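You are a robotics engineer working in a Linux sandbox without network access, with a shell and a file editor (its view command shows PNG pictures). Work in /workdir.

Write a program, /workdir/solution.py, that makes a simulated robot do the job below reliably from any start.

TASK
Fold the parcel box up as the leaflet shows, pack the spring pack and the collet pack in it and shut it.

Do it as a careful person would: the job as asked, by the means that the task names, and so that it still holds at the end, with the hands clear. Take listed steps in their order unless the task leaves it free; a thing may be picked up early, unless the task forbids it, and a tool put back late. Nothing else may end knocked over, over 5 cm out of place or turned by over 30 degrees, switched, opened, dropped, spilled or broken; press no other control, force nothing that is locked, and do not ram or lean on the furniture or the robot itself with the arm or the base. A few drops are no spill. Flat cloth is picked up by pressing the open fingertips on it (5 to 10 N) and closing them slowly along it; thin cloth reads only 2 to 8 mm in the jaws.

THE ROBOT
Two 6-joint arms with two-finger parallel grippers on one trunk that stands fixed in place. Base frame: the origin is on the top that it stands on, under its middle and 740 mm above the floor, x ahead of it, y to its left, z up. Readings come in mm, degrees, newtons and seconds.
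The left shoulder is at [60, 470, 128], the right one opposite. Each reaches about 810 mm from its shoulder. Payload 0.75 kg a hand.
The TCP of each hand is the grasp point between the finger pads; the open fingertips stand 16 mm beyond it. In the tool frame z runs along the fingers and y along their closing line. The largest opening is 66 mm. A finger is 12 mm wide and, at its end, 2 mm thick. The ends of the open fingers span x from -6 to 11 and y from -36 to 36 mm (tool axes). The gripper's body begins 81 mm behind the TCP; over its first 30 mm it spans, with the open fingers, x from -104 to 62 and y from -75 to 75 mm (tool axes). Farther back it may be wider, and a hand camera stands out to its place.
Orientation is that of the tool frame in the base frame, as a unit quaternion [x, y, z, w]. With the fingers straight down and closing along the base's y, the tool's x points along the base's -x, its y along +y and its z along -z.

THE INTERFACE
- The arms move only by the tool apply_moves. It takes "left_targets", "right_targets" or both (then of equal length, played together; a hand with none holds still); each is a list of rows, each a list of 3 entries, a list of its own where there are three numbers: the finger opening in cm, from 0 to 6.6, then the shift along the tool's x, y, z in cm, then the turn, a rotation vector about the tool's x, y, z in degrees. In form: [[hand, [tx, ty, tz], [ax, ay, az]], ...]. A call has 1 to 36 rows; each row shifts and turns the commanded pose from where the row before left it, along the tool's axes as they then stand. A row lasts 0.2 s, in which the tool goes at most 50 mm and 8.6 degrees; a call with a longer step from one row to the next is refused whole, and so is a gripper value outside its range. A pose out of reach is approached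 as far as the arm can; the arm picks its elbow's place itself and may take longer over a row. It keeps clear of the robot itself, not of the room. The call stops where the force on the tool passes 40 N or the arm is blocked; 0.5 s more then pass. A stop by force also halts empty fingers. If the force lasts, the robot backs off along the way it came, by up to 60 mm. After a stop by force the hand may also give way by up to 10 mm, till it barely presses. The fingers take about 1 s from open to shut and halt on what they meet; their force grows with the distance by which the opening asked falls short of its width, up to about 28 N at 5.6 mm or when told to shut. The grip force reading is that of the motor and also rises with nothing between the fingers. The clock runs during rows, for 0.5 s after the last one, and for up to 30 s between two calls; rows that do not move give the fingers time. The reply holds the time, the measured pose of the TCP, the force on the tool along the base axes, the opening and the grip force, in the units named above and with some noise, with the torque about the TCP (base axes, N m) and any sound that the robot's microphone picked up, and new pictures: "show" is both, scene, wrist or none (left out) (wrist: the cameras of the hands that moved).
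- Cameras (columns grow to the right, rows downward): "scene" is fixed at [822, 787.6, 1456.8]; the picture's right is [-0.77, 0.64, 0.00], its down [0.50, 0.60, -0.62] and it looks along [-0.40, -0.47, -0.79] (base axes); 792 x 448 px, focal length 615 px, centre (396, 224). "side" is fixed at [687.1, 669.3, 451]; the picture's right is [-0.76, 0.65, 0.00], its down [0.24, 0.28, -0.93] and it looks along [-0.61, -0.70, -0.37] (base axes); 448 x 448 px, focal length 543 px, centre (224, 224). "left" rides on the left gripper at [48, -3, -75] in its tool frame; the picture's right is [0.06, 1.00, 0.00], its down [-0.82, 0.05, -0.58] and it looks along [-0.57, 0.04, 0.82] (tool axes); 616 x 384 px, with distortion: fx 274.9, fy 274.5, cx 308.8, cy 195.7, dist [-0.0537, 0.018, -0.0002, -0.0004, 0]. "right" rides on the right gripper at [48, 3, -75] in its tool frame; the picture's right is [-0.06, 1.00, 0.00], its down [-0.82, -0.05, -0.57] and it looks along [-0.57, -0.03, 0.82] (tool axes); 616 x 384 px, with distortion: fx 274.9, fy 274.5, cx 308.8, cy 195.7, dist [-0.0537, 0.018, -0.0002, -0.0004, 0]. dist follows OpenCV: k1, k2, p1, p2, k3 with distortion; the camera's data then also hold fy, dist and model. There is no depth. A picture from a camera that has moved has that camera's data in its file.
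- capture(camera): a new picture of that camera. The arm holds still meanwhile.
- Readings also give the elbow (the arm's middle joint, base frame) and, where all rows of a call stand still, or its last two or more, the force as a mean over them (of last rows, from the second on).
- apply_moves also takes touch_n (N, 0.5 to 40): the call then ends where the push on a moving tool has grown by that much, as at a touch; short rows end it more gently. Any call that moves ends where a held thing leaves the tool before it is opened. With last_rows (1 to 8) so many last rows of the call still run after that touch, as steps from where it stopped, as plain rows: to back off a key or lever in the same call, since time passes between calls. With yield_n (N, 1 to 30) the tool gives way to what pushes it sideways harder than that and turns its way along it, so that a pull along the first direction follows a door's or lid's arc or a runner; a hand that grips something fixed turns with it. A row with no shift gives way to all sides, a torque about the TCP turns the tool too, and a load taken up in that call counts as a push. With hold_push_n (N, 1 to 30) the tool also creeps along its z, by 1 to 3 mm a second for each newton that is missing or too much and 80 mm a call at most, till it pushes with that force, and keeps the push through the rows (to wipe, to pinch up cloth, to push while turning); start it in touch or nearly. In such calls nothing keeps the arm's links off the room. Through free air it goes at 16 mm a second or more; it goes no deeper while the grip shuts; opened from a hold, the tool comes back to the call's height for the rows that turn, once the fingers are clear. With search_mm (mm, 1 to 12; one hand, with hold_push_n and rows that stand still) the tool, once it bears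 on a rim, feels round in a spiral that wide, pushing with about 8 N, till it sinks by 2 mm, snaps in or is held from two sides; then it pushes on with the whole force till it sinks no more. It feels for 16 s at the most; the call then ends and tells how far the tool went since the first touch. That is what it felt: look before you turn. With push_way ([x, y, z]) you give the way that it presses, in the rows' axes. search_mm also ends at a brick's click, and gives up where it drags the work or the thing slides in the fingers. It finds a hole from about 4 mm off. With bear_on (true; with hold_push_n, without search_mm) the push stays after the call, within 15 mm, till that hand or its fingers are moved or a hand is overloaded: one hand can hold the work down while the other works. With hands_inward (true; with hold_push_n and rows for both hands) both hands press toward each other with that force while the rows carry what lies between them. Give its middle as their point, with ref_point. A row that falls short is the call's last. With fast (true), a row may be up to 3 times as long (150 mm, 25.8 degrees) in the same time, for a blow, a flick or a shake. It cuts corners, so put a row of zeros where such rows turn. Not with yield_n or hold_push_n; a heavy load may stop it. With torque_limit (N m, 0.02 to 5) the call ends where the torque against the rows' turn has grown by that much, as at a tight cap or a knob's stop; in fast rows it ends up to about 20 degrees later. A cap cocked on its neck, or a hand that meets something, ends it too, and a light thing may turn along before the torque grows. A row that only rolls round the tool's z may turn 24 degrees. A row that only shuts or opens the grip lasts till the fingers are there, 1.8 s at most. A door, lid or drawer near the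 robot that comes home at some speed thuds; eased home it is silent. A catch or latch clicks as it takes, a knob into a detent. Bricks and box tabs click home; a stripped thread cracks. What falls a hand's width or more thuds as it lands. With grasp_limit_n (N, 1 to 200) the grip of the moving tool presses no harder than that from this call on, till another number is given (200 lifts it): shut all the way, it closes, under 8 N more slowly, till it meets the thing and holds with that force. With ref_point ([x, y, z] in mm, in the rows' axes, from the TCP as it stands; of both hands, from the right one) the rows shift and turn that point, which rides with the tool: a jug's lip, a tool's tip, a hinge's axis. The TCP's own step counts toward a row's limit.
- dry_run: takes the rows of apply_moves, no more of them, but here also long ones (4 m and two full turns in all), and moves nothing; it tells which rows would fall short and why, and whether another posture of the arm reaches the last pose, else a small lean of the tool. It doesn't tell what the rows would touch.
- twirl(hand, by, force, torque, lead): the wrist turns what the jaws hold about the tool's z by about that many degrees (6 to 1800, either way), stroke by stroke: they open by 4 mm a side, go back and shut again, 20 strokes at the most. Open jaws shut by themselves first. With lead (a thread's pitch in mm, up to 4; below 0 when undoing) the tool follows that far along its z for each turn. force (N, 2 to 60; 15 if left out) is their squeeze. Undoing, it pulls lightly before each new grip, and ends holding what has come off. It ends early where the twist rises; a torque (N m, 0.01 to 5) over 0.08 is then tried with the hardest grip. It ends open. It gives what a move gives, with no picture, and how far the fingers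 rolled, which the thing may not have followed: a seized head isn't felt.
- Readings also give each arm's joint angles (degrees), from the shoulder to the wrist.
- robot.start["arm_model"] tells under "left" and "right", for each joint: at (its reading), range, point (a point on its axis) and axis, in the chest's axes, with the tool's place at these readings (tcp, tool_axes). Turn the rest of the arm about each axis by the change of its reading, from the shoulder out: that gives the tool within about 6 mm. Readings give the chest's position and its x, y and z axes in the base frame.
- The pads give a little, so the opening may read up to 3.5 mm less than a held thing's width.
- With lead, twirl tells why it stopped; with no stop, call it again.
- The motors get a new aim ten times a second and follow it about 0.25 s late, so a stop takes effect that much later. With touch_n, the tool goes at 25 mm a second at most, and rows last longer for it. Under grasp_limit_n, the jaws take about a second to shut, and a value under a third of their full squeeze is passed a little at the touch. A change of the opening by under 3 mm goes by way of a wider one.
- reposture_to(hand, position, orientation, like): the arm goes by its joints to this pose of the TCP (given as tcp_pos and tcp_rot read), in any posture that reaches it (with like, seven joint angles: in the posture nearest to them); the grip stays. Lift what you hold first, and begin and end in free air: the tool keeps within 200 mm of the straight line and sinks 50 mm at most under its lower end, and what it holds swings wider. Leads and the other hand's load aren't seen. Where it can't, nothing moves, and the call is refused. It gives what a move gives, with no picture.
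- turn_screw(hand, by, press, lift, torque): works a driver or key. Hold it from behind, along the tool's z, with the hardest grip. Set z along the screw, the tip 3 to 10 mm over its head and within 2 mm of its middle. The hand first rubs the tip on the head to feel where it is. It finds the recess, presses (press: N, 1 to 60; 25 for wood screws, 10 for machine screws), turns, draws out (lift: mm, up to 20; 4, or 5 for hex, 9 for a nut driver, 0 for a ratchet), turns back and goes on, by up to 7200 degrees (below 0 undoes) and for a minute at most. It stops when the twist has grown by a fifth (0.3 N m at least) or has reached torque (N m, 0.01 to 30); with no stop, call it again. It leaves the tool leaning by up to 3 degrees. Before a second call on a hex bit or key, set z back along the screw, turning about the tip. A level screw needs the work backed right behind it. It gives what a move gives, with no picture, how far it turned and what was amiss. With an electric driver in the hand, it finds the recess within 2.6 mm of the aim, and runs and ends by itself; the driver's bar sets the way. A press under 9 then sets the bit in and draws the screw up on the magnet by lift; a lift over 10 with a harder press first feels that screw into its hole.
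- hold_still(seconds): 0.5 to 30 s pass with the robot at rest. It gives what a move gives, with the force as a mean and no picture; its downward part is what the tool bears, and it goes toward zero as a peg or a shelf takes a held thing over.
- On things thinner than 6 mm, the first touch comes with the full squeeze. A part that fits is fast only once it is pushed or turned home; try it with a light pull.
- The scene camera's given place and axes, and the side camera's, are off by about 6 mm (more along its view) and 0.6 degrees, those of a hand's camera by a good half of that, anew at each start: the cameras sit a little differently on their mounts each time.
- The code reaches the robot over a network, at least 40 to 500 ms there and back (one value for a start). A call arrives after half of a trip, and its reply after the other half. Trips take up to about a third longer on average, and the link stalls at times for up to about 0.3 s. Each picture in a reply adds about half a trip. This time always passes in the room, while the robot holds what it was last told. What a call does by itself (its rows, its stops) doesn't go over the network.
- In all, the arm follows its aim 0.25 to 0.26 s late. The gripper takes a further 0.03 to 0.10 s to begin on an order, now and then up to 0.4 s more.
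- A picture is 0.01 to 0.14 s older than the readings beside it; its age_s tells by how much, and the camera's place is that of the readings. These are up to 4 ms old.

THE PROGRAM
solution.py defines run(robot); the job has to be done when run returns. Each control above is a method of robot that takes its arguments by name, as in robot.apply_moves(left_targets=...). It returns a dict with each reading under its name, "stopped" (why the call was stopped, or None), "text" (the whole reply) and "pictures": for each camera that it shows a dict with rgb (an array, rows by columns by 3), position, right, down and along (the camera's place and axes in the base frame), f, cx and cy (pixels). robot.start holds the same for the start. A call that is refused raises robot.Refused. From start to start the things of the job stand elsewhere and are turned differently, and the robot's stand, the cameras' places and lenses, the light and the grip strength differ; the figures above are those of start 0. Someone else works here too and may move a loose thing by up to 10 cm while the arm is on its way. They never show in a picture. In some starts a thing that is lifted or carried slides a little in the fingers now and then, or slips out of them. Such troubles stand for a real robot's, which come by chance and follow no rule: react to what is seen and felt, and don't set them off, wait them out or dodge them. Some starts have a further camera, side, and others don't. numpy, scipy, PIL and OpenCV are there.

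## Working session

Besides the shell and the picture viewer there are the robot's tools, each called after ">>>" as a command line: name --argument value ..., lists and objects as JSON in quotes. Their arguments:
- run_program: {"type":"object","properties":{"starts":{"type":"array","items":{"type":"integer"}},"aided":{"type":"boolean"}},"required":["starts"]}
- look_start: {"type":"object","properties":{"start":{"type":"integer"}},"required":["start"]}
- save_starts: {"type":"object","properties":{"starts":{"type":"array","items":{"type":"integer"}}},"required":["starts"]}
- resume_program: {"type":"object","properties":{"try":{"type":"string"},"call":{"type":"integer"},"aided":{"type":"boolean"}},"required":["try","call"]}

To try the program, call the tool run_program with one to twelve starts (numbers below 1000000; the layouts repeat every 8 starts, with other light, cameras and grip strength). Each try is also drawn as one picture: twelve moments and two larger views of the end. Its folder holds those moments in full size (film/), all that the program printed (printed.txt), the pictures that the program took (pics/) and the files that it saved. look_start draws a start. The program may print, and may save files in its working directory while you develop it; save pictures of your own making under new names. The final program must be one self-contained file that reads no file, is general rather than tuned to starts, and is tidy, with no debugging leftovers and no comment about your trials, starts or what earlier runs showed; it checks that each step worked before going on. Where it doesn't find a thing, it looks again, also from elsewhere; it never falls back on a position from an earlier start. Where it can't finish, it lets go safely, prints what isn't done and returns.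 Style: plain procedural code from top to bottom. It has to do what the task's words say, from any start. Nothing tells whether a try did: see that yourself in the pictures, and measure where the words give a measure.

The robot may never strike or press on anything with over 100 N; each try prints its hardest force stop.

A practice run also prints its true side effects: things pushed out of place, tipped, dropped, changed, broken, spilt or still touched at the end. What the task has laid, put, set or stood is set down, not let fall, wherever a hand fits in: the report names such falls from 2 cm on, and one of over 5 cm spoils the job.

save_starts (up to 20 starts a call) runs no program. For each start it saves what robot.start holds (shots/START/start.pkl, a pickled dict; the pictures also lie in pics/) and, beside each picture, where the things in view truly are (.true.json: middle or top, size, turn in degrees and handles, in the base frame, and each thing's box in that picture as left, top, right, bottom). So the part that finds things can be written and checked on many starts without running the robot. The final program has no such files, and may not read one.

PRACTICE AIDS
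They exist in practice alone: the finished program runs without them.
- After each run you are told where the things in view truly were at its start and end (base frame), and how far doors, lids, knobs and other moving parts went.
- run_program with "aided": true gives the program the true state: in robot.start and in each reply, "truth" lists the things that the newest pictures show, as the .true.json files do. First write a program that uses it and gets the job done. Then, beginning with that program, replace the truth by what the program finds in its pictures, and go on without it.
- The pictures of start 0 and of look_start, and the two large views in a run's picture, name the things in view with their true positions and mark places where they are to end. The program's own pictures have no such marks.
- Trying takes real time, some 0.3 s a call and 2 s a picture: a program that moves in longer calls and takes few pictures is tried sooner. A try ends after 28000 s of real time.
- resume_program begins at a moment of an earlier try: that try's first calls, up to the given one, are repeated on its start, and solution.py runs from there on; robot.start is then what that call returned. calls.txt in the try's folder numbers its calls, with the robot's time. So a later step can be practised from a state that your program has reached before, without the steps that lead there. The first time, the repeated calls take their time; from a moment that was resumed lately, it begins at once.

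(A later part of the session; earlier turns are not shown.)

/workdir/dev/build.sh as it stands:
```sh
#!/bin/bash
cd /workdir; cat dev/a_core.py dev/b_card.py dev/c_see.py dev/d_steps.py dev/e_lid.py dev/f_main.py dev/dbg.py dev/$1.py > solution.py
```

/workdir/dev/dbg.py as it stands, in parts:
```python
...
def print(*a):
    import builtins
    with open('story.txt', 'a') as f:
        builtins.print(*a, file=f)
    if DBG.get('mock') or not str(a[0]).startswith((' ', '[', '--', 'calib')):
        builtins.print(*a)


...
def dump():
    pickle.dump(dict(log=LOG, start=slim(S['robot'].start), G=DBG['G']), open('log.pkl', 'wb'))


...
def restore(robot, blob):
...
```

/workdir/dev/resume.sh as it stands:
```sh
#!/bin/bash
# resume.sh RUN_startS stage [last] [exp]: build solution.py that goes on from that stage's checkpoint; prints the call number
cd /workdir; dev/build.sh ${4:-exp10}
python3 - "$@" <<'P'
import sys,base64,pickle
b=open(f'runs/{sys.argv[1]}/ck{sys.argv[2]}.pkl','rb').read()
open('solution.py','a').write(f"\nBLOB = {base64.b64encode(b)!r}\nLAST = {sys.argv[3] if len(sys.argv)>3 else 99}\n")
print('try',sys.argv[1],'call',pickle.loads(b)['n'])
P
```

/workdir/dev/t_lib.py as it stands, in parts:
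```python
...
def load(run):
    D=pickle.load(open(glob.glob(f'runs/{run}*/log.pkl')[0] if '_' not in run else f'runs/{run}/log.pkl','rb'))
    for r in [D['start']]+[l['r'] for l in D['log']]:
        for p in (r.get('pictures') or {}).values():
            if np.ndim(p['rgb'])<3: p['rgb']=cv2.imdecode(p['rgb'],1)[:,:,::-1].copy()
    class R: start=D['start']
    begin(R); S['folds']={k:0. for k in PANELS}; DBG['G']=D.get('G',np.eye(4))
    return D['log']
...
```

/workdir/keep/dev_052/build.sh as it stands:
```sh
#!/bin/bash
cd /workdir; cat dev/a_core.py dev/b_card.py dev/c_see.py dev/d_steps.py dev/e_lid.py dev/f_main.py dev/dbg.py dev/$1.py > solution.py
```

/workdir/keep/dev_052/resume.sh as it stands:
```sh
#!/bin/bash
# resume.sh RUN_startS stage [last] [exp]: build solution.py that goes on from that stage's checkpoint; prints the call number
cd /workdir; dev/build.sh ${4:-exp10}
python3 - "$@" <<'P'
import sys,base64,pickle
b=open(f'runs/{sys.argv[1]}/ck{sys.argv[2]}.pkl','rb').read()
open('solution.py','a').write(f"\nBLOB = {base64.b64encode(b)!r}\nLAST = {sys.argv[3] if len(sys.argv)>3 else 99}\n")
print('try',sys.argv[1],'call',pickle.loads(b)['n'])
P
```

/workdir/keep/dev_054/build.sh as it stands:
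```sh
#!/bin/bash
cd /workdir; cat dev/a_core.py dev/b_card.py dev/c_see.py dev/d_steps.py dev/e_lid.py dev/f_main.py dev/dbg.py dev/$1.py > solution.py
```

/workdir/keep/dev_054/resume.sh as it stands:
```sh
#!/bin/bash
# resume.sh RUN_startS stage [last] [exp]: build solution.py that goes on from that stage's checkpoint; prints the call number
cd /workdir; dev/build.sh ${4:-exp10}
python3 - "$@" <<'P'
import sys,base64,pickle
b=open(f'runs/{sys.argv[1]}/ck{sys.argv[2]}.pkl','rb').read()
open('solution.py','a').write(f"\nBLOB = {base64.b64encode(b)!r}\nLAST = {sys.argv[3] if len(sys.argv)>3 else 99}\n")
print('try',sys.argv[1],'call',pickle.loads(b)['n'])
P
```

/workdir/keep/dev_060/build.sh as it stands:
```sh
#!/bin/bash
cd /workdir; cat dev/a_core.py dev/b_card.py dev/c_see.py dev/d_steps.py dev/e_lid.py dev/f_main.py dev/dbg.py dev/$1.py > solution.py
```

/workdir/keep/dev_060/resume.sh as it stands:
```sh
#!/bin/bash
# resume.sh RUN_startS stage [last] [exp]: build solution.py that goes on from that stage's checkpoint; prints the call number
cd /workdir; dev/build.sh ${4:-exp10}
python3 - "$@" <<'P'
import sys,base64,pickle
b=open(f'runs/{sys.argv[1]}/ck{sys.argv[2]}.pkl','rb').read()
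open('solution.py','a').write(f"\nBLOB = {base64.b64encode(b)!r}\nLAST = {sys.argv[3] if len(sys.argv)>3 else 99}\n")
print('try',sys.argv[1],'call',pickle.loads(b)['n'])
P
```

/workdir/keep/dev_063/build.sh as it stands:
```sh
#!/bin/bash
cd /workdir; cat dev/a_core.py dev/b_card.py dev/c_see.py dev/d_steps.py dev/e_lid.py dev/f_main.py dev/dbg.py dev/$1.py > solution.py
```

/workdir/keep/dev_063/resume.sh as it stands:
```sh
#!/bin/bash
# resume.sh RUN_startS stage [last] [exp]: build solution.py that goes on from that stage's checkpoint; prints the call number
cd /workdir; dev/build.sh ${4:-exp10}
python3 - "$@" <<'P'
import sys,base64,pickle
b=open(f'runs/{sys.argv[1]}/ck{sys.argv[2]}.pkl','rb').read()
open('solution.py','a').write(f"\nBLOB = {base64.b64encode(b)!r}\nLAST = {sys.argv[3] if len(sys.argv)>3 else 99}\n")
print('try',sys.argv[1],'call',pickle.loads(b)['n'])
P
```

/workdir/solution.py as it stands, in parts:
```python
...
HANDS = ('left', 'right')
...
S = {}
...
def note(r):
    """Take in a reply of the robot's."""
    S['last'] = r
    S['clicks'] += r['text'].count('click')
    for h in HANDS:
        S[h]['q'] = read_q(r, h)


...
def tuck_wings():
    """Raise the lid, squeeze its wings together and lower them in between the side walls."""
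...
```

View /workdir/m.png

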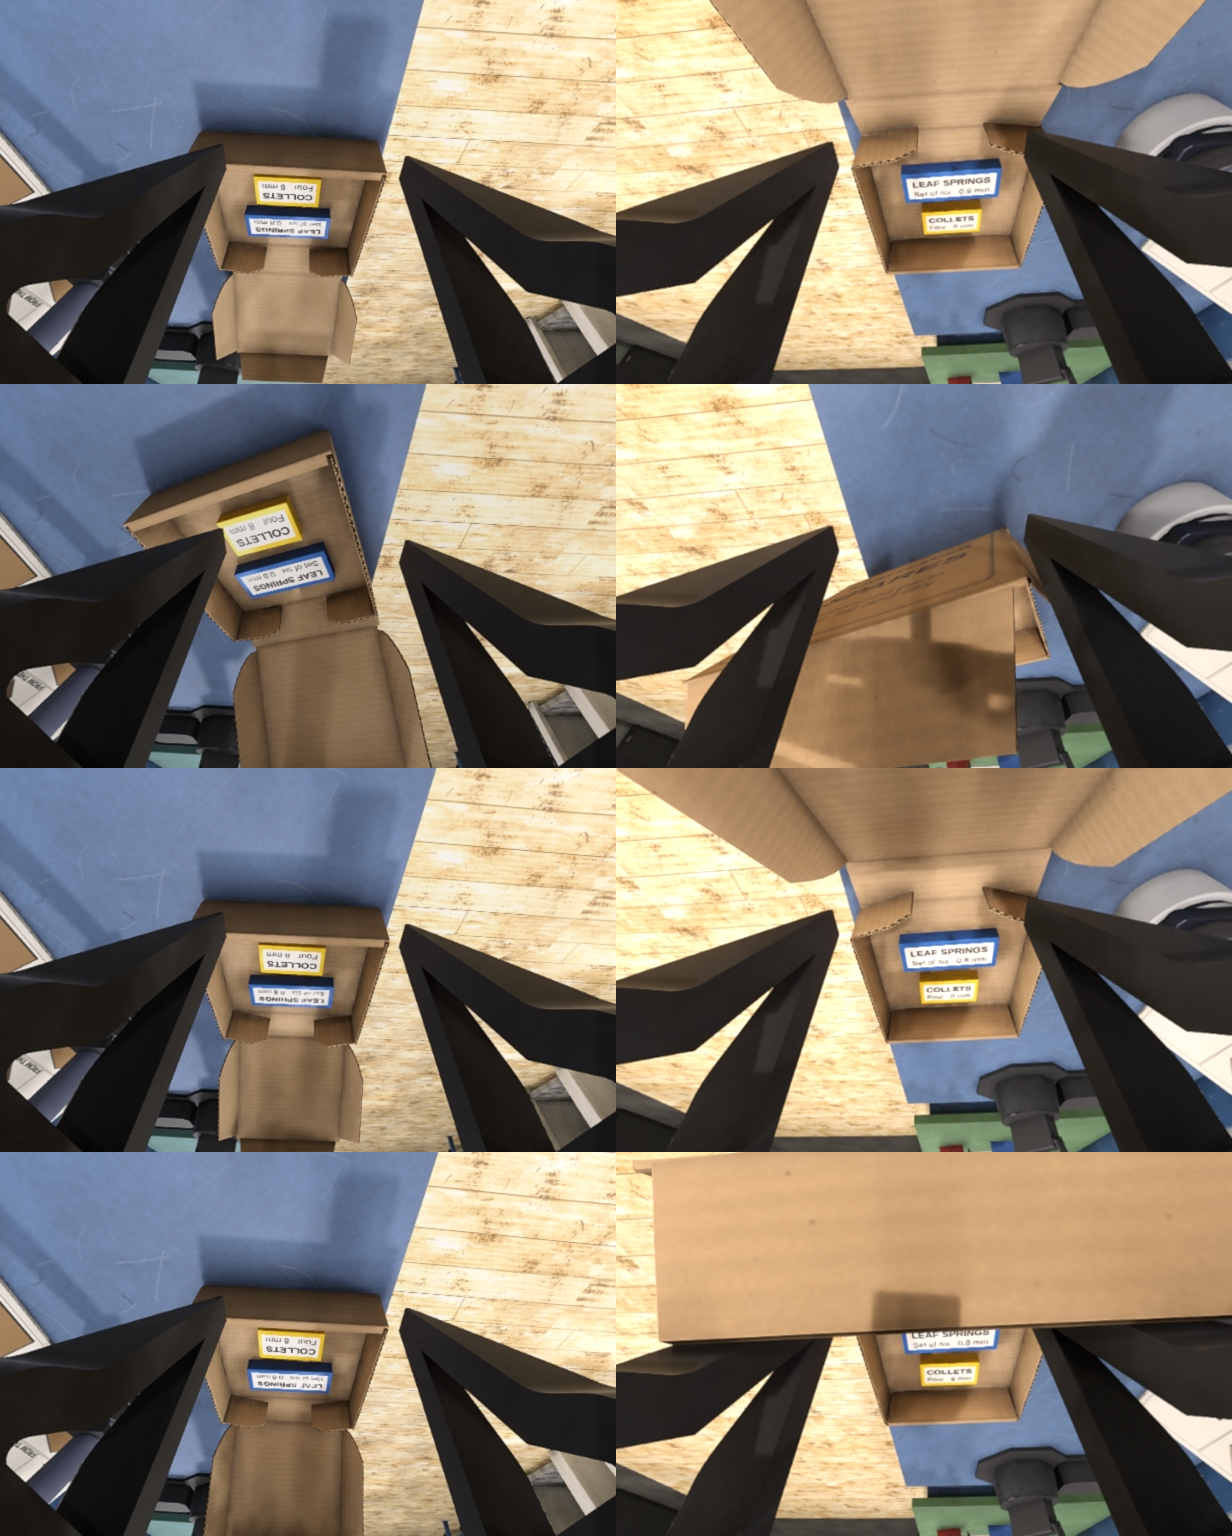

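```bash
cd /workdir; python3 - <<'E'
import cv2,numpy as np
d='runs/063_start58/pics/'
rows=[]
for n in (381,399,406,422):
    rows.append(np.hstack([cv2.imread(f'{d}{n}_{h}.png') for h in ('left','right')]))
cv2.imwrite('m.png',cv2.resize(np.vstack(rows),None,fx=.8,fy=.8,interpolation=cv2.INTER_AREA))
E
for r in 059_start49 059_start50 059_start52 059_start54 059_start55; do echo == $r; sed -n '/tucking the wings/,/shutting/p' runs/$r/story.txt; done
```

```text
== 059_start49
-- 15 tucking the wings in 363
  [369] under [-0.1 -0.3 -0.2] tilt3
      r at[  93.4 -283.5   81.7] off[1.5 0.6 1.5] F[-5.1 -1.9  3.5] g65.9
  [372] raised [ 1.5 -2.7  0. ]  back=90 e+-=90 lid=24 top=87
      r at[ 97.  -24.2 186.4] off[ 1.9 -1.6  1.5] F[ -8.  -10.9  -2.6] g66.0
  [378] squeezed [-4.8  5.5  2.8]  e--=90 flap=53 lid=21 w+=86 w-=109
      l at[-84.3 -17.5 173.1] off[-7.7 -3.1 -0.6] F[-6.5 -6.8  0. ] g0.1
      r at[ 56.6 -23.5 187.6] off[15.8 -4.7  1.6] F[14.5  8.6  0.6] g66.0
  [380] lowered [-3.9  1.8  6.9] tilt2 lid=58 w+=89 w-=113
      l at[-82.8  40.   96.1] off[-4.5 -1.4 -2.6] F[-6.4  1.6  1.4] g0.1
      r at[ 54.3  43.1 123. ] off[15.5 -4.   8.4] F[ -2.6 -13.9   1.4] g66.0
[384] t=989 look q0.44 [231.   71.5] err[-1.   1.3  0.1] moved[6.2 3.9 5.3] back:90/90 lid:59/59 w+:87/87 w-:87/87 | w-=87
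-- 16 shutting the lid 384
== 059_start50
-- 15 tucking the wings in 340
  [346] under [ 0.8  1.8 -0.2] tilt3
      r at[  91.6 -281.3   81.8] off[-0.4  2.8  1.6] F[-4.  -2.3  3.5] g65.6
  [349] raised [ 3.  -2.7  0.1]  back=90 e+-=90 lid=25
      r at[ 96.3 -22.7 184.1] off[ 1.1 -0.1 -0.8] F[ -8.7 -10.6  -3. ] g65.8
  [355] squeezed [-5.2  6.2  3.2] tilt1 e--=90 flap=51 lid=22 w+=86 w-=109
      l at[-86.  -15.6 172.1] off[-9.3 -1.2 -1.5] F[-8.5 -6.1  0.2] g0.0
      r at[ 55.5 -22.3 187.4] off[14.5 -3.4  1.4] F[13.9  8.3  1.4] g66.0
  [357] lowered [-4.5  3.   6.3] tilt1 lid=59 w+=92 w-=113
      l at[-84.   41.2  94.9] off[-5.7 -0.3 -3.8] F[-5.3  0.7  0.4] g0.0
      r at[ 53.6  43.4 121.8] off[14.6 -3.6  7.2] F[ -0.8 -11.2   2.1] g66.0
[361] t=924 look q0.44 [229.4  67.9] err[-0.1  0.7 -0.1] moved[2.8 3.4 4.8] back:90/90 lid:60/60 w+:87/87 w-:87/87 | w+=87 w-=87
-- 16 shutting the lid 361
== 059_start52
-- 15 tucking the wings in 467
  [473] under [ 0.5 -0.2 -0.2] tilt3
      r at[  91.8 -283.2   81. ] off[-0.2  0.9  0.9] F[-4.5 -2.   3.9] g65.9
  [476] raised [ 2.6 -1.2  0.4]  back=90 e+-=90 lid=24
      r at[ 96.4 -23.6 184.5] off[ 1.2 -1.  -0.4] F[ -9.2 -10.4  -2.6] g66.0
  [482] squeezed [-5.   9.5  3.6]  e--=90 flap=53 lid=20 w+=98 w-=110
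      l at[-83.2 -15.9 172.5] off[-6.6 -1.5 -1.2] F[-6.9 -7.   0.8] g0.2
      r at[ 52.5 -22.7 187.9] off[11.5 -4.   1.9] F[14.3 10.2  1.7] g66.1
  [484] lowered [-4.4  5.6  6.8] tilt2 lid=60 w-=114
      l at[-82.6  42.   95.2] off[-4.3  0.5 -3.5] F[-5.   3.3  1.9] g0.2
      r at[ 52.7  43.9 122.6] off[13.7 -3.3  8.1] F[ -3.1 -13.9   2.9] g66.1
[488] t=1254 look q0.50 [230.   70.1] err[-0.4  0.1 -0.1] moved[3.3 5.8 5.5] back:90/90 lid:60/60 w+:87/87 w-:87/87 | w+=87 w-=87
-- 16 shutting the lid 488
== 059_start54
-- 15 tucking the wings in 344
  [350] under [ 0.3 -0.  -0.1] tilt3
      r at[  91.2 -283.8   80.4] off[-0.7  0.3  0.3] F[-4.  -2.   3.2] g65.6
  [353] raised [ 1.8 -2.3  0.6]  back=90 e+-=90 lid=24
      r at[ 95.7 -24.6 183.6] off[ 0.6 -2.  -1.4] F[ -9.8 -10.9  -4. ] g65.7
  [359] squeezed [-5.5  5.9  3.1]  e--=90 flap=54 lid=21 w+=90 w-=110
      l at[-83.8 -17.2 172. ] off[-7.  -2.9 -1.7] F[-6.3 -5.3 -0.1] g0.2
      r at[ 54.6 -23.5 186.2] off[13.5 -4.6  0.2] F[15.5  8.1  1.5] g65.9
  [361] lowered [-3.5  0.8  6.9] tilt2 lid=60 w+=94 w-=114
      l at[-82.4  39.3  96.5] off[-4.  -2.2 -2.2] F[-5.3  1.3  1.4] g0.2
      r at[ 52.5  42.7 120. ] off[13.3 -4.4  5.4] F[ -3.3 -14.5   1.6] g65.9
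[365] t=949 look q0.56 [232.5  68. ] err[-0.5  0.4  0.1] moved[3.6 2.9 5.3] back:90/90 lid:61/60 w+:87/87 w-:87/87 | w+=87 w-=87
-- 16 shutting the lid 365
== 059_start55
-- 15 tucking the wings in 353
  [359] under [-0.4  1.4  0.2] tilt3
      l at[  90.1 -283.7   80.1] off[-1.9  0.4 -0.1] F[-4.  -2.3  3.9] g65.7
  [362] raised [-0.4 -0.9  0.2]  e+-=90 lid=24
      l at[ 96.9 -23.7 181.6] off[ 1.8 -1.1 -3.4] F[ -9.9 -11.1  -3.6] g66.2
  [368] squeezed [-8.1 10.6  4.2]  back=90 e--=90 flap=54 lid=20 w+=88 w-=111
      r at[-84.1 -15.6 172.7] off[-7.5 -1.4 -1. ] F[-5.5 -4.9 -0.1] g0.0
      l at[ 53.6 -23.2 186.3] off[12.6 -4.4  0.3] F[14.6  9.2  1.4] g66.1
  [370] lowered [-8.   4.1  9. ] tilt4 lid=60 w-=114
      r at[-83.7  39.8  94.7] off[-5.4 -1.7 -4.1] F[-5.   1.8  1.6] g0.0
      l at[ 53.1  44.6 120.2] off[14.  -2.6  5.6] F[ -2.7 -13.9   2.7] g66.1
[374] t=950 look q0.58 [233.3 -69.9] err[-0.5  0.4  0.2] moved[3.3 6.4 7.9] back:90/90 lid:61/60 w+:87/87 w-:87/87 | w-=87
-- 16 shutting the lid 374
```

View /workdir/m.png

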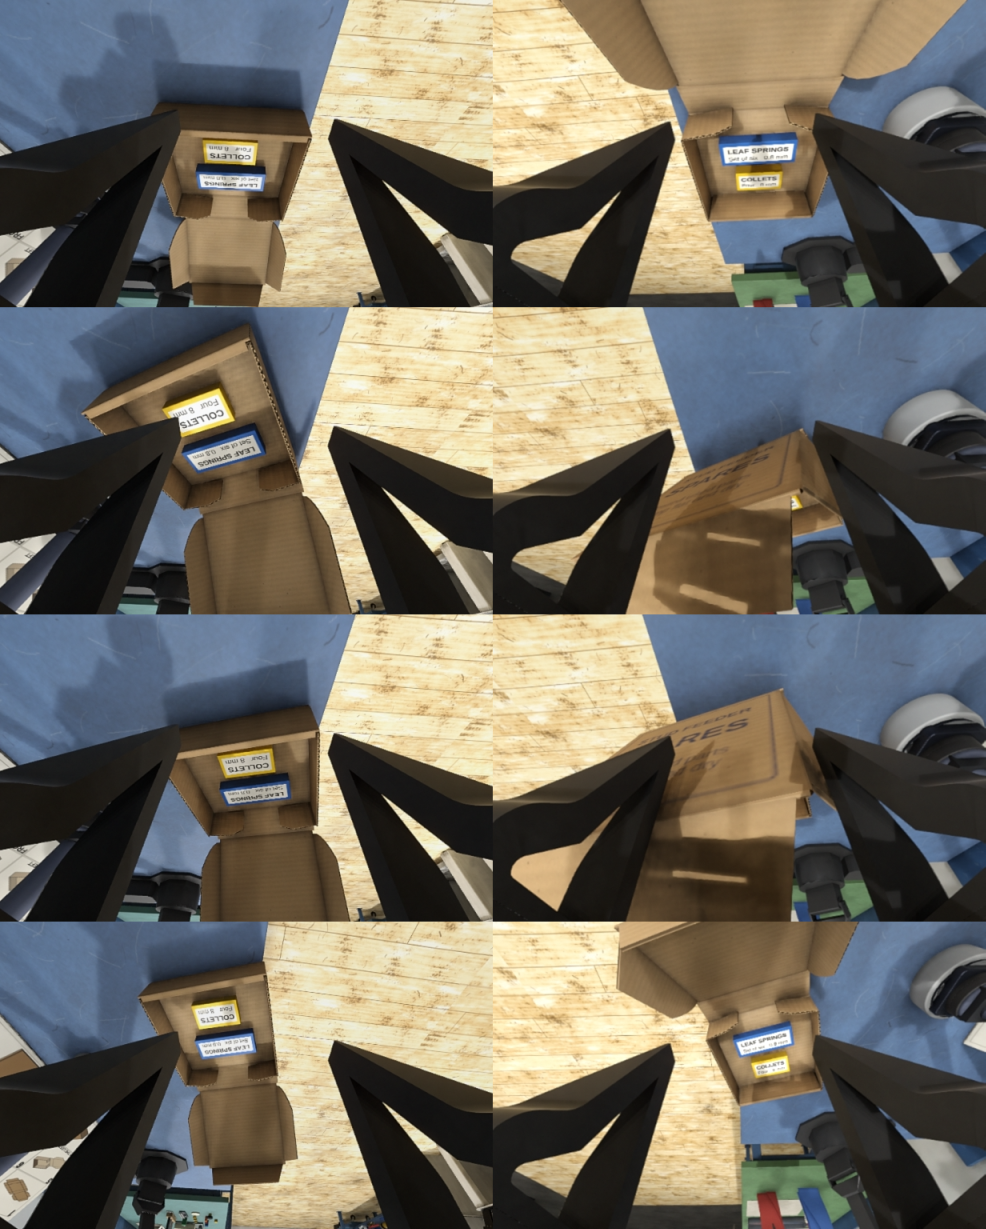

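```bash
cd /workdir; dev/build.sh exp10
```

```text
(no output)
```

>>> run_program --starts '[58,69]' --aided true

```text
start 58: the program ran to its end; ended at 950 s after 383 calls; force stops 0; side effects: none; picture: runs/064_start58/film.png
truly, at the start (base frame, mm): parcel box middle [190.0, -6.0, 2.0], turned 177.0 degrees; spring pack middle [42.0, 240.0, 9.0], turned -176.0 degrees; parcel box inside top [190.0, -8.0, 3.0], turned 177.0 degrees; collet pack middle [198.0, 307.0, 9.0], turned -153.0 degrees; parcel box left side middle [308.0, -13.0, 2.0], turned to 0.0 degrees (shut 90.0, open 0.0); parcel box left front ear middle [315.0, 110.0, 2.0], turned to -0.0 degrees (shut 90.0, open 0.0); parcel box left back ear middle [301.0, -135.0, 2.0], turned to 0.0 degrees (shut 90.0, open 0.0); parcel box front wall middle [197.0, 117.0, 2.0], turned to -0.0 degrees (shut 90.0, open 0.0); parcel box wall top middle [199.0, 147.0, 2.0], turned to -0.0 degrees (shut 90.0, open 0.0); parcel box back wall middle [183.0, -129.0, 2.0], turned to -0.0 degrees (shut 90.0, open 0.0); parcel box inner wall middle [201.0, 176.0, 2.0], turned to -0.0 degrees (shut 90.0, open 0.0); parcel box right side middle [72.0, 1.0, 2.0], turned to 0.0 degrees (shut 90.0, open 0.0); parcel box right front ear middle [79.0, 123.0, 2.0], turned to -0.0 degrees (shut 90.0, open 0.0); parcel box right back ear middle [65.0, -121.0, 2.0], turned to 0.0 degrees (shut 90.0, open 0.0); parcel box left lid wing middle [284.0, -257.0, 2.0], turned to 0.0 degrees (shut 90.0, open 0.0); parcel box lid middle [176.0, -247.0, 2.0], turned to 0.0 degrees (shut 90.0, open 0.0)
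truly, at the end (base frame, mm): parcel box middle [229.0, 74.0, 2.0], turned -175.0 degrees; spring pack middle [231.0, 39.0, 12.0], turned -175.0 degrees; parcel box inside top [229.0, 72.0, 3.0], turned -175.0 degrees; collet pack middle [226.0, 107.0, 12.0], turned -175.0 degrees; parcel box wall top middle [221.0, 167.0, 55.0], turned to 86.6 degrees (shut 90.0, open 0.0); parcel box front wall middle [221.0, 170.0, 28.0], turned to 89.5 degrees (shut 90.0, open 0.0); parcel box inner wall middle [222.0, 163.0, 29.0], turned to 92.6 degrees (shut 90.0, open 0.0); parcel box back wall middle [237.0, -22.0, 28.0], turned to 90.4 degrees (shut 90.0, open 0.0); parcel box left front ear middle [284.0, 172.0, 28.0], turned to 89.6 degrees (shut 90.0, open 0.0); parcel box lid flap middle [222.0, 160.0, 27.0], turned to 89.0 degrees (shut 90.0, open 0.0); parcel box left back ear middle [299.0, -14.0, 28.0], turned to 90.0 degrees (shut 90.0, open 0.0); parcel box right front ear middle [159.0, 162.0, 28.0], turned to 89.6 degrees (shut 90.0, open 0.0); parcel box right back ear middle [174.0, -24.0, 28.0], turned to 90.0 degrees (shut 90.0, open 0.0); parcel box lid middle [229.0, 69.0, 52.0], turned to 91.3 degrees (shut 90.0, open 0.0); parcel box left lid wing middle [316.0, 79.0, 31.0], turned to 88.0 degrees (shut 90.0, open 0.0); parcel box left side middle [320.0, 81.0, 28.0], turned to 89.4 degrees (shut 90.0, open 0.0)
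truly, parts that move: parcel box left side turns from 90 (shut) to 0 (open) degrees: 0 at the start, 0 to 91.5 on the way, 89.4 at the end; parcel box left front ear turns from 90 (shut) to 0 (open) degrees: -0 at the start, -1.2 to 139.8 on the way, 89.6 at the end; parcel box left back ear turns from 90 (shut) to 0 (open) degrees: 0 at the start, -1.3 to 138.9 on the way, 90 at the end; parcel box front wall turns from 90 (shut) to 0 (open) degrees: -0 at the start, -0.5 to 95.8 on the way, 89.5 at the end; parcel box wall top turns from 90 (shut) to 0 (open) degrees: -0 at the start, -0.4 to 97.3 on the way, 86.6 at the end; parcel box back wall turns from 90 (shut) to 0 (open) degrees: -0 at the start, -1.1 to 90.5 on the way, 90.4 at the end; parcel box inner wall turns from 90 (shut) to 0 (open) degrees: -0 at the start, -0 to 100.2 on the way, 92.6 at the end; parcel box right side turns from 90 (shut) to 0 (open) degrees: 0 at the start, 0 to 91.5 on the way, 89.4 at the end
Trouble with packing the spring pack: stopped in row 9 (left hand): the held thing left the tool; the commanded pose is now the measured one.
ASTRAY right (np.float64(6.187987274323868), np.float64(0.7414356101789903))
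ASTRAY right (np.float64(6.345207536381368), np.float64(0.8205749635863395))
ASTRAY right (np.float64(8.579538115163052), np.float64(1.4190079453356883))
DONE

start 69: the program ran to its end; ended at 966 s after 387 calls; force stops 0; side effects: none; picture: runs/064_start69/film.png
truly, at the start (base frame, mm): parcel box middle [212.0, 14.0, 2.0], turned -169.0 degrees; spring pack middle [4.0, 331.0, 9.0], turned 149.0 degrees; parcel box inside top [212.0, 12.0, 3.0], turned -169.0 degrees; collet pack middle [189.0, 345.0, 9.0], turned -164.0 degrees; parcel box lid flap middle [280.0, -334.0, 2.0], turned to 0.0 degrees (shut 90.0, open 0.0); parcel box left front ear middle [304.0, 157.0, 2.0], turned to -0.0 degrees (shut 90.0, open 0.0); parcel box left lid wing middle [364.0, -206.0, 2.0], turned to 0.0 degrees (shut 90.0, open 0.0); parcel box inner wall middle [177.0, 193.0, 2.0], turned to -0.0 degrees (shut 90.0, open 0.0); parcel box lid middle [258.0, -223.0, 2.0], turned to 0.0 degrees (shut 90.0, open 0.0); parcel box wall top middle [182.0, 164.0, 2.0], turned to -0.0 degrees (shut 90.0, open 0.0); parcel box front wall middle [188.0, 135.0, 2.0], turned to -0.0 degrees (shut 90.0, open 0.0); parcel box right lid wing middle [153.0, -247.0, 2.0], turned to 0.0 degrees (shut 90.0, open 0.0); parcel box left side middle [328.0, 36.0, 2.0], turned to 0.0 degrees (shut 90.0, open 0.0); parcel box left back ear middle [351.0, -84.0, 2.0], turned to 0.0 degrees (shut 90.0, open 0.0); parcel box right front ear middle [72.0, 111.0, 2.0], turned to -0.0 degrees (shut 90.0, open 0.0); parcel box back wall middle [235.0, -107.0, 2.0], turned to -0.0 degrees (shut 90.0, open 0.0)
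truly, at the end (base frame, mm): parcel box middle [236.0, 76.0, 2.0], turned -177.0 degrees; spring pack middle [237.0, 42.0, 12.0], turned -175.0 degrees; parcel box inside top [236.0, 75.0, 3.0], turned -177.0 degrees; collet pack middle [234.0, 109.0, 12.0], turned -176.0 degrees; parcel box wall top middle [231.0, 170.0, 55.0], turned to 83.3 degrees (shut 90.0, open 0.0); parcel box front wall middle [230.0, 173.0, 28.0], turned to 89.5 degrees (shut 90.0, open 0.0); parcel box inner wall middle [231.0, 166.0, 29.0], turned to 95.8 degrees (shut 90.0, open 0.0); parcel box left front ear middle [293.0, 173.0, 28.0], turned to 89.6 degrees (shut 90.0, open 0.0); parcel box back wall middle [242.0, -20.0, 28.0], turned to 90.4 degrees (shut 90.0, open 0.0); parcel box lid flap middle [231.0, 163.0, 26.0], turned to 88.7 degrees (shut 90.0, open 0.0); parcel box left back ear middle [304.0, -13.0, 28.0], turned to 90.0 degrees (shut 90.0, open 0.0); parcel box right front ear middle [168.0, 166.0, 28.0], turned to 89.6 degrees (shut 90.0, open 0.0); parcel box right back ear middle [179.0, -20.0, 28.0], turned to 90.0 degrees (shut 90.0, open 0.0); parcel box lid middle [236.0, 72.0, 51.0], turned to 91.6 degrees (shut 90.0, open 0.0); parcel box left lid wing middle [324.0, 80.0, 30.0], turned to 88.0 degrees (shut 90.0, open 0.0); parcel box left side middle [328.0, 82.0, 28.0], turned to 89.4 degrees (shut 90.0, open 0.0)
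truly, parts that move: parcel box lid flap turns from 90 (shut) to 0 (open) degrees: 0 at the start, -10.7 to 124.5 on the way, 88.7 at the end; parcel box left front ear turns from 90 (shut) to 0 (open) degrees: -0 at the start, -1 to 139.7 on the way, 89.6 at the end; parcel box left lid wing turns from 90 (shut) to 0 (open) degrees: 0 at the start, 0 to 108.5 on the way, 88 at the end; parcel box inner wall turns from 90 (shut) to 0 (open) degrees: -0 at the start, -0 to 100.5 on the way, 95.8 at the end; parcel box lid turns from 90 (shut) to 0 (open) degrees: 0 at the start, -1.5 to 91.6 on the way, 91.6 at the end; parcel box wall top turns from 90 (shut) to 0 (open) degrees: -0 at the start, -0.3 to 96.9 on the way, 83.3 at the end; parcel box front wall turns from 90 (shut) to 0 (open) degrees: -0 at the start, -1.2 to 95.9 on the way, 89.5 at the end; parcel box right lid wing turns from 90 (shut) to 0 (open) degrees: 0 at the start, 0 to 110.6 on the way, 88 at the end
DONE
```

```bash
cd /workdir; for r in 064_start58 064_start69; do echo == $r; sed -n '/-- 15/,$p' runs/$r/story.txt; done
```

```text
== 064_start58
-- 15 packing the collet pack 328
ASTRAY right (np.float64(6.345207536381368), np.float64(0.8205749635863395))
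  [333] collet clear 1.23 [196.5 308.1   0. ] 28 (array([196.8, 307.9,   9. ]), -153.0, 0)
  [333] spring clear 0.07 [ 65.3 366.4   0. ] 98 (array([223.3,  31. ,  12. ]), -179.0, 0)
  [335] collet clear 1.44 [195.4 307.5   0. ] 28 (array([196.8, 307.9,   9. ]), -153.0, 0)
      l at[-25.5 244.2   3.4] off[1.  0.6 0.4] F[-1.   1.   9.6] g44.2
  [345] collet clear 1.40 [224.9  98.3   3. ] 0 (array([223.9,  98. ,  12. ]), 180.0, 0)
  [347] spring clear 0.84 [222.5  31.1   3. ] 0 (array([223.3,  31. ,  12. ]), -179.0, 0)
[349] t=869 look q0.56 [225.   65.3] err[0.3 0.2 0.1] moved[-0.1 -0.3 -0.1] |
-- 16 tucking the wings in 349
ASTRAY right (np.float64(8.579538115163052), np.float64(1.4190079453356883))
  [355] under [0.4 0.4 0.5] tilt3
      r at[  92.9 -283.2   80. ] off[ 1.   0.9 -0.2] F[-5.  -1.8  2.8] g65.7
  [358] raised [ 0.3 -0.6  0.4]  back=90 e+-=90 lid=24
      r at[ 96.4 -22.9 184.5] off[ 1.3 -0.3 -0.4] F[ -7.6 -10.3  -2.2] g65.8
  [364] squeezed [-1.2  9.1  3.7]  e--=90 flap=53 lid=20 w+=100 w-=99
      l at[-84.4 -15.2 173.1] off[-7.8 -0.8 -0.6] F[-4.7 -4.9 -0.3] g0.0
      r at[ 54.9 -22.9 187.7] off[13.9 -4.1  1.7] F[14.2  9.4  0.9] g65.9
  [366] lowered [-1.9  5.3  6.8] tilt1 lid=58 w-=111
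      l at[-83.3  42.2  96.3] off[-5.   0.8 -2.4] F[-5.2  1.7  1.8] g0.0
      r at[ 52.   44.4 122.3] off[13.  -2.8  7.7] F[ -2.4 -12.8   1.9] g65.9
[370] t=920 look q0.48 [229.8  71.3] err[ 0.1  0.3 -0.2] moved[4.7 5.8 5.3] back:90/90 lid:60/59 w+:87/87 w-:87/87 | w+=87 w-=87
-- 17 shutting the lid 370
  [375] flap [-0.6  1.9 -0.2]  flap=124 lid=70
      l at[-32.5  64.  107.8] off[ 2.2  2.8 -0.3] F[ 2.1 -1.1  1.4] g26.0
      r at[-29.8 -98.   43.7] off[ 3.5 -2.9 -2.4] F[ -1.3 -11.   -0.9] g49.8
  [377] lid82 [-0.5  2.9 -0.2]  lid=80
      l at[-32.7  69.7  75. ] off[0.9 0.7 1.5] F[-1.   2.9  5.3] g26.0
  [380] home [-0.5  3.4 -0.1]  flap=89 lid=91
      l at[-32.5  89.8  42.4] off[ 2.  -1.9  2.5] F[ 0.6 -1.3  7.4] g51.3
[383] t=950 look q0.63 [228.6  75. ] err[-0.4  0.3 -0.1] moved[-0.4  3.4 -0.2] lid:92/91 flap:89/89 |
DONE
== 064_start69
-- 15 packing the collet pack 320
  [325] collet clear 0.76 [182.5 342.6   0. ] 15 (array([183.8, 342.2,   9. ]), -164.0, 0)
  [325] spring clear 0.08 [ 73.7 365.8   0. ] 102 (array([226.9,  29.2,  12. ]), -180.0, 0)
[332] t=839 look q0.48 [228.8  63.9] err[-0.1  0.7  0.1] moved[ 0.2 -0.5 -0.1] |
  [337] collet clear 0.81 [212.5 313.5   0. ] 15 (array([212.8, 312.2,   9. ]), -164.0, 0)
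  [337] spring clear 0.08 [ 92.1 375.1   0. ] 108 (array([226.9,  29.2,  12. ]), -180.0, 0)
  [339] collet clear 0.90 [212.5 313.5   0. ] 15 (array([212.8, 312.2,   9. ]), -164.0, 0)
      l at[-18.1 249.9   1.1] off[-0.  -0.2 -1.9] F[-0.6 -0.  10.3] g44.3
  [349] collet clear 1.42 [228.2  95.6   3. ] 0 (array([228.9,  95.2,  12. ]), 180.0, 0)
  [351] spring clear 1.02 [225.4  30.8   3. ] 0 (array([226.9,  29.2,  12. ]), -180.0, 0)
[353] t=885 look q0.51 [228.8  63.8] err[-0.1  0.6  0.1] moved[ 0.1 -0.7 -0.1] |
-- 16 tucking the wings in 353
  [359] under [-0.9  0.7 -0.5] tilt3
      r at[  91.4 -284.    80. ] off[-0.5  0.1 -0.1] F[-4.5 -0.8  3.2] g65.7
  [362] raised [ 0.3 -1.   0. ]  back=90 e+-=90 lid=24
      r at[ 96.4 -23.7 182.9] off[ 1.3 -1.1 -2. ] F[-7.8 -8.4 -1.9] g65.8
  [368] squeezed [-2.9  9.2  3.5]  e--=90 flap=53 lid=20 w+=99 w-=102
      l at[-84.1 -15.4 172.5] off[-7.3 -1.2 -1.2] F[-6.1 -7.8  0.9] g0.1
      r at[ 53.3 -23.5 187. ] off[12.2 -4.7  1. ] F[13.1  6.7  0.8] g65.8
  [370] lowered [-3.   5.1  6.4] tilt1 lid=58 w-=111
      l at[-83.5  42.2  94.5] off[-5.2  0.7 -4.3] F[-5.3  2.1  0.8] g0.1
      r at[ 50.8  43.7 120.4] off[11.7 -3.4  5.9] F[ -1.7 -11.7   3. ] g65.8
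[374] t=936 look q0.51 [231.4  70.7] err[-0.4  1.1  0. ] moved[3.  5.8 4.7] back:90/90 lid:61/60 w+:87/87 w-:87/87 | w+=87 w-=87
-- 17 shutting the lid 374
  [379] flap [-0.3  0.9 -0.3]  flap=117 lid=71
      l at[-33.6  65.3 106.7] off[ 1.3  4.2 -1.4] F[2.  0.4 3.5] g27.1
      r at[-30.4 -98.   45. ] off[ 2.6 -2.7 -1.1] F[ -2.1 -11.7   0.1] g49.8
  [381] lid82 [-0.2  2.2 -0.3]  flap=124 lid=80
      l at[-34.   68.6  72.8] off[-0.1 -0.3 -0.6] F[-0.9  1.6  6.3] g26.6
  [384] home [-0.4  3.  -0.1]  flap=89 lid=92
      l at[-34.   89.8  41.1] off[ 0.6 -1.8  1.2] F[ 0.2 -2.3  5.5] g51.2
[387] t=966 look q0.60 [230.6  74.5] err[-0.2  0.9 -0.4] moved[-0.4  3.  -0. ] lid:90/92 flap:89/89 |
DONE
```

```bash
cd /workdir
cat dev/mock.py | head -80; cat dev/scan.py | head -60
```

```text
"""Run solution.py on a kinematic stand-in and print the small clearances of each call."""
import sys,pickle,importlib.util,numpy as np
sys.path.insert(0,'dev')
from util import LAY
from scipy.spatial import cKDTree
from scipy.spatial.transform import Rotation as Rot
sp=importlib.util.spec_from_file_location('sol','solution.py'); M=importlib.util.module_from_spec(sp); sp.loader.exec_module(M)
def boxpts(x0,x1,y0,y1,z0,z1,d=7):
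    g=np.stack(np.meshgrid(*[np.linspace(a,b,max(2,int((b-a)/d)+1)) for a,b in((x0,x1),(y0,y1),(z0,z1))],indexing='ij'),-1)
    m=np.ones(g.shape[:3],bool); m[1:-1,1:-1,1:-1]=False; return g[m]
BODY=dict(rail=boxpts(-37,25,-75,75,-104,-76),cam=boxpts(25,62,-22,22,-96,-72),big=np.vstack([boxpts(-110,-55,-22,22,-140,-92),boxpts(-55,-30,-15,15,-130,-105)]),motor=boxpts(-35,35,-35,35,-180,-104),wrist=boxpts(-40,40,-40,40,-235,-180,10))
def fingers(g):
    P=[]
    for z in np.arange(16,-77,-4.):
        x0,x1=np.interp(-z,[-16,52],[-3,-28]),np.interp(-z,[-16,52],[9,28]); y0=np.interp(-z,[-16,55],[0,6.5]); y1=np.interp(-z,[-16,35,55],[1.5,23,27])
        p=boxpts(x0,x1,y0,y1,z,z,4)+[0,g/2,0]; P+=[p,p*[1,-1,1]]
    return np.unique(np.vstack(P),axis=0)
def cardpts(name):
    import cv2
    poly=np.array(M.PANELS[name][3],np.float32); P=[]
    for a,b in zip(poly,np.roll(poly,1,0)): P+=list(np.linspace(a,b,int(np.linalg.norm(a-b)/3)+2))
    P+=[(x,y) for x in np.arange(poly[:,0].min(),poly[:,0].max(),4) for y in np.arange(poly[:,1].min(),poly[:,1].max(),4) if cv2.pointPolygonTest(poly,(float(x),float(y)),False)>0]
    return cKDTree(np.c_[np.array(P),np.full(len(P),1.5)])
CARD={k:cardpts(k) for k in M.PANELS}
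class Refused(Exception): pass
class Robot:
    mock=True; Refused=Refused
    def __init__(s,n,pose=None):
        s.start=pickle.load(open(f'shots/{n}/start.pkl','rb')); s.start['mock']=True; x,y,a=pose or LAY[n%8]; s.box=M.plan_frame(x,y,np.radians(a)); s.folds={}; s.front=n%8==7; s.r=dict(s.start); s.r['pictures']={}; s.n=0; s.t=0
    def apply_moves(s,**k): return s.r
    def hold_still(s,**k): return s.r
R=Robot(int(sys.argv[1]),[float(x) for x in sys.argv[2].split(',')] if len(sys.argv)>2 else None)
import os
for kv in os.environ.get('FOLDS','').split():
    k,v=kv.split('=')
    for n in M.PANELS:
        if n==k or n[0]==k: R.folds[n]=float(v)
def play(tracks,rest=1,free=(),tag='',**o):
    S=M.S; worst={}; S['last']=R.r; n=len(next(iter(tracks.values()))); R.n+=1; R.t+=.2*(n+rest)+.5
    def put(k,d,lim=12):
        if d<lim: worst[k]=min(worst.get(k,99),d)
    for i in range(n):
        for h in tracks:
            S[h]['goal'],S[h]['grip']=tracks[h][i]; S[h]['q']=S[h]['goal']-S[h]['off']
            m=np.degrees(np.minimum(S[h]['goal']-S[h]['lim'][:,0],S[h]['lim'][:,1]-S[h]['goal']))
            put(f'{h[0]}.j{m.argmin()+1}',m.min(),5)
            if abs(S[h]['goal'][4])<.2: put(f'{h[0]}.wrist-straight',np.degrees(abs(S[h]['goal'][4])))
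        if i%2 and i<n-1: continue
        W={}
        for h in M.HANDS:
            T,pts,_=M.fk(S[h],S[h]['goal']); W[h]={p:M.at(T,v) for p,v in dict(BODY,fing=fingers(S[h]['grip'])).items()}
            u=M.unit(pts[4]-pts[3]); e=M.frame(u,[.01,.02,1]); W[h]['arm']=pts[4]+boxpts(-33,33,-33,33,-270,0,14)@e.T
        for p,v in W['left'].items():
            t=cKDTree(v)
            for q,w in W['right'].items(): put(f'l.{p}-r.{q}',t.query(w,distance_upper_bound=15)[0].min())
        for h in tracks:
            for p,v in W[h].items():
                rr=np.hypot(v[:,0],v[:,1]); put(f'{h[0]}.{p}-mast',min((rr-22).min(),np.hypot(np.maximum(rr-46,0),np.maximum(v[:,2]-75,0)).min()),22)
                for y in (470,-470): put(f'{h[0]}.{p}-base',np.hypot(np.maximum(np.hypot(v[:,0]-60,v[:,1]-y)-55,0),np.maximum(v[:,2]-170,0)).min())
                if p!='fing': put(f'{h[0]}.{p}-table',v[:,2].min())
                if R.front:
                    w=M.at(M.inv(M.mat([475,-22,0],M.rotm([0,0,np.radians(4)]))),v)
                    put(f'{h[0]}.{p}-leaflet',np.linalg.norm(np.maximum(0,np.c_[(-96.5+.364*w[:,2]-w[:,0])*.94,np.abs(w[:,1])-210,w[:,2]-265]),axis=1).min(),22)
                if not R.front: put(f'{h[0]}.{p}-behind',(v[:,0]+70+.36*v[:,2]).min())
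                if p in('arm','wrist') and v[:,2].min()>300: continue
                loc=M.at(M.inv(S['box']),v)
                for k,t in CARD.items():
                    if p=='fing' and not sys._getframe(1).f_locals.get('joints'): continue
                    put(f'{h[0]}.{p}-{M.short(k)}',t.query(M.at(M.inv(M.panel_pose(k,S['folds'])),loc),distance_upper_bound=15)[0].min()-1.5,8)
    if os.environ.get('Q'): print(R.n,*[(h[0],np.degrees(S[h]['goal']).round()) for h in tracks])
    if worst: print(R.n,[f.f_code.co_name+':'+str(f.f_lineno) for f in (sys._getframe(2),sys._getframe(3)) if f.f_code.co_name not in ('hover','hold_down')][0],' '.join(f'{k}={v:.0f}' for k,v in worst.items()))
    return True
M.play=play; M.pressed=lambda h,T,*a,**k:T; M.dump=lambda:None; M.DBG['mock']=True
PK={0:((79,306,-155),(217,252,161)),1:((13,286,165),(231,302,-177)),2:((42,240,-176),(198,307,-153)),3:((67,313,-155),(200,322,-144)),4:((49,296,148),(267,272,178)),5:((4,331,149),(189,345,-164)),6:((-2,275,139),(223,327,151)),7:((270,-292,-15),(34,-340,22))}
def survey():
    S=M.S; S['box']=R.box; S['F'],S['K']=M.HANDS if R.box[1,1]>0 else M.HANDS[::-1]
    for h in M.HANDS: S[h]['goal']=S[h]['q']=np.radians(M.SURVEY[-1])
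    return True
NOW={}
def pack_at(name):
"""scan.py [stage,...]: least joint margin (degrees) of each stage against the box's place b; X = out of reach."""
import sys; sys.path.insert(0,'dev')
from t_lib import *
import traceback
class R: start=pickle.load(open('shots/2/start.pkl','rb'))
begin(R); S['F'],S['K']=HANDS; DBG['mock']=True; W={}
def play(tracks,**o):
    for h,t in tracks.items():
        for q,g in t:
            m=np.degrees(np.minimum(q-S[h]['lim'][:,0],S[h]['lim'][:,1]-q))
            if m.min()<W['m'][0]: W['m']=m.min(),f'{h[0]}{m.argmin()+1}'
        S[h]['goal'],S[h]['grip']=t[-1]; S[h]['q']=t[-1][0]
M.play=play; M.pressed=lambda h,T,*a,**k:T; M.check_grip=lambda *a:None; M.learn=lambda h:None
bs=range(-70,111,15); print(' '*12,*[f'{b:6d}' for b in bs])
for what,place,least,step,*args in M.stages():
    if what in('spring','collet'): continue
    place=place or (216,228,68); f0=dict(S['folds']); out=[]; after=None
    for b in (bs if len(sys.argv)<2 or what in sys.argv[1].split(',') else [place[2]]):
        S['folds']=dict(f0); S['box']=plan_frame((place[0]+place[1])/2,b,np.pi); W['m']=99,''
        try:
            for h in HANDS: S[h]['goal']=solve(h,rest_pose(h))
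            step(*args); out.append(f"{W['m'][0]:3.0f}{W['m'][1]} "); after=S['folds']
        except Mishap as e:
            out.append(f"X{str(e)[4]}{traceback.extract_tb(sys.exc_info()[2])[1].lineno:<4d}")
    S['folds']=after or f0
    if len(out)>1: print(f'{what:9s}{place[2]:4d}',*out)
```

```bash
cd /workdir; cat > dev/exp17.py <<'E'


class Late:
    """Swallow the first calls, then pass them on."""
    def __init__(self, robot, skip):
        self.robot, self.skip, self.start, self.Refused, self.n = robot, skip, robot.start, robot.Refused, 0

    def apply_moves(self, **k):
        self.n += 1
        if self.n <= self.skip:
            return {**self.start, 'stopped': None, 'text': '', 'left_grip_width': 9}
        for h in HANDS:
            rows = k.get(h + '_targets')
        if self.n == self.skip + 1 and PIECES > 1:
            n = len(k['left_targets'])
            cut = np.linspace(0, n, PIECES + 1).astype(int)
            for i, j in zip(cut, cut[1:]):
                r = self.robot.apply_moves(**{key: rows[i:j] for key, rows in k.items()})
                note(r)
                snap(f'piece {j}/{n}'); where(S['F']); where(S['K'])
            return r
        return self.robot.apply_moves(**k)

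    def capture(self, **k):
        return self.robot.capture(**k)


PIECES = 4


def run(robot):
    global learn, snap, where
    restore(robot, BLOB)
    late = S['robot'] = Late(robot, 12)
    real = learn, snap, where
    learn = lambda h: None
    snap = lambda *a: late.n >= late.skip and real[1](*a)
    where = lambda *a: late.n >= late.skip and real[2](*a)
    try:
        tuck_wings()
        snap('end')
    finally:
        dump()
E
dev/resume.sh 064_start69 16 99 exp17; python3 - <<'E'
import sys; sys.path.insert(0,'dev')
import importlib.util,pickle,numpy as np,os
sp=importlib.util.spec_from_file_location('sol','solution.py'); M=importlib.util.module_from_spec(sp); sp.loader.exec_module(M)
D=pickle.load(open('runs/064_start69/log.pkl','rb'))
class R:
    start=D['log'][352]['r']; Refused=KeyError
    def apply_moves(s,**k): print({a:len(b) for a,b in k.items()}); return {**s.start,'stopped':None,'text':''}
    def capture(s,**k): return {**s.start,'pictures':{}}
M.record=lambda *a:None; M.dump=lambda:None
M.run(R())
E
```

```text
try 064_start69 call 353
ASTRAY left (np.float64(124.57041560441554), np.float64(90.31827779557801))
ASTRAY right (np.float64(206.84223099787687), np.float64(74.41717181281288))
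ASTRAY left (np.float64(252.3429762358714), np.float64(44.64453985419916))
{'left_targets': 5, 'right_targets': 5}
{'left_targets': 5, 'right_targets': 5}
{'left_targets': 5, 'right_targets': 5}
{'left_targets': 5, 'right_targets': 5}
{'left_targets': 8, 'right_targets': 8}
{'left_targets': 5, 'right_targets': 5}
```

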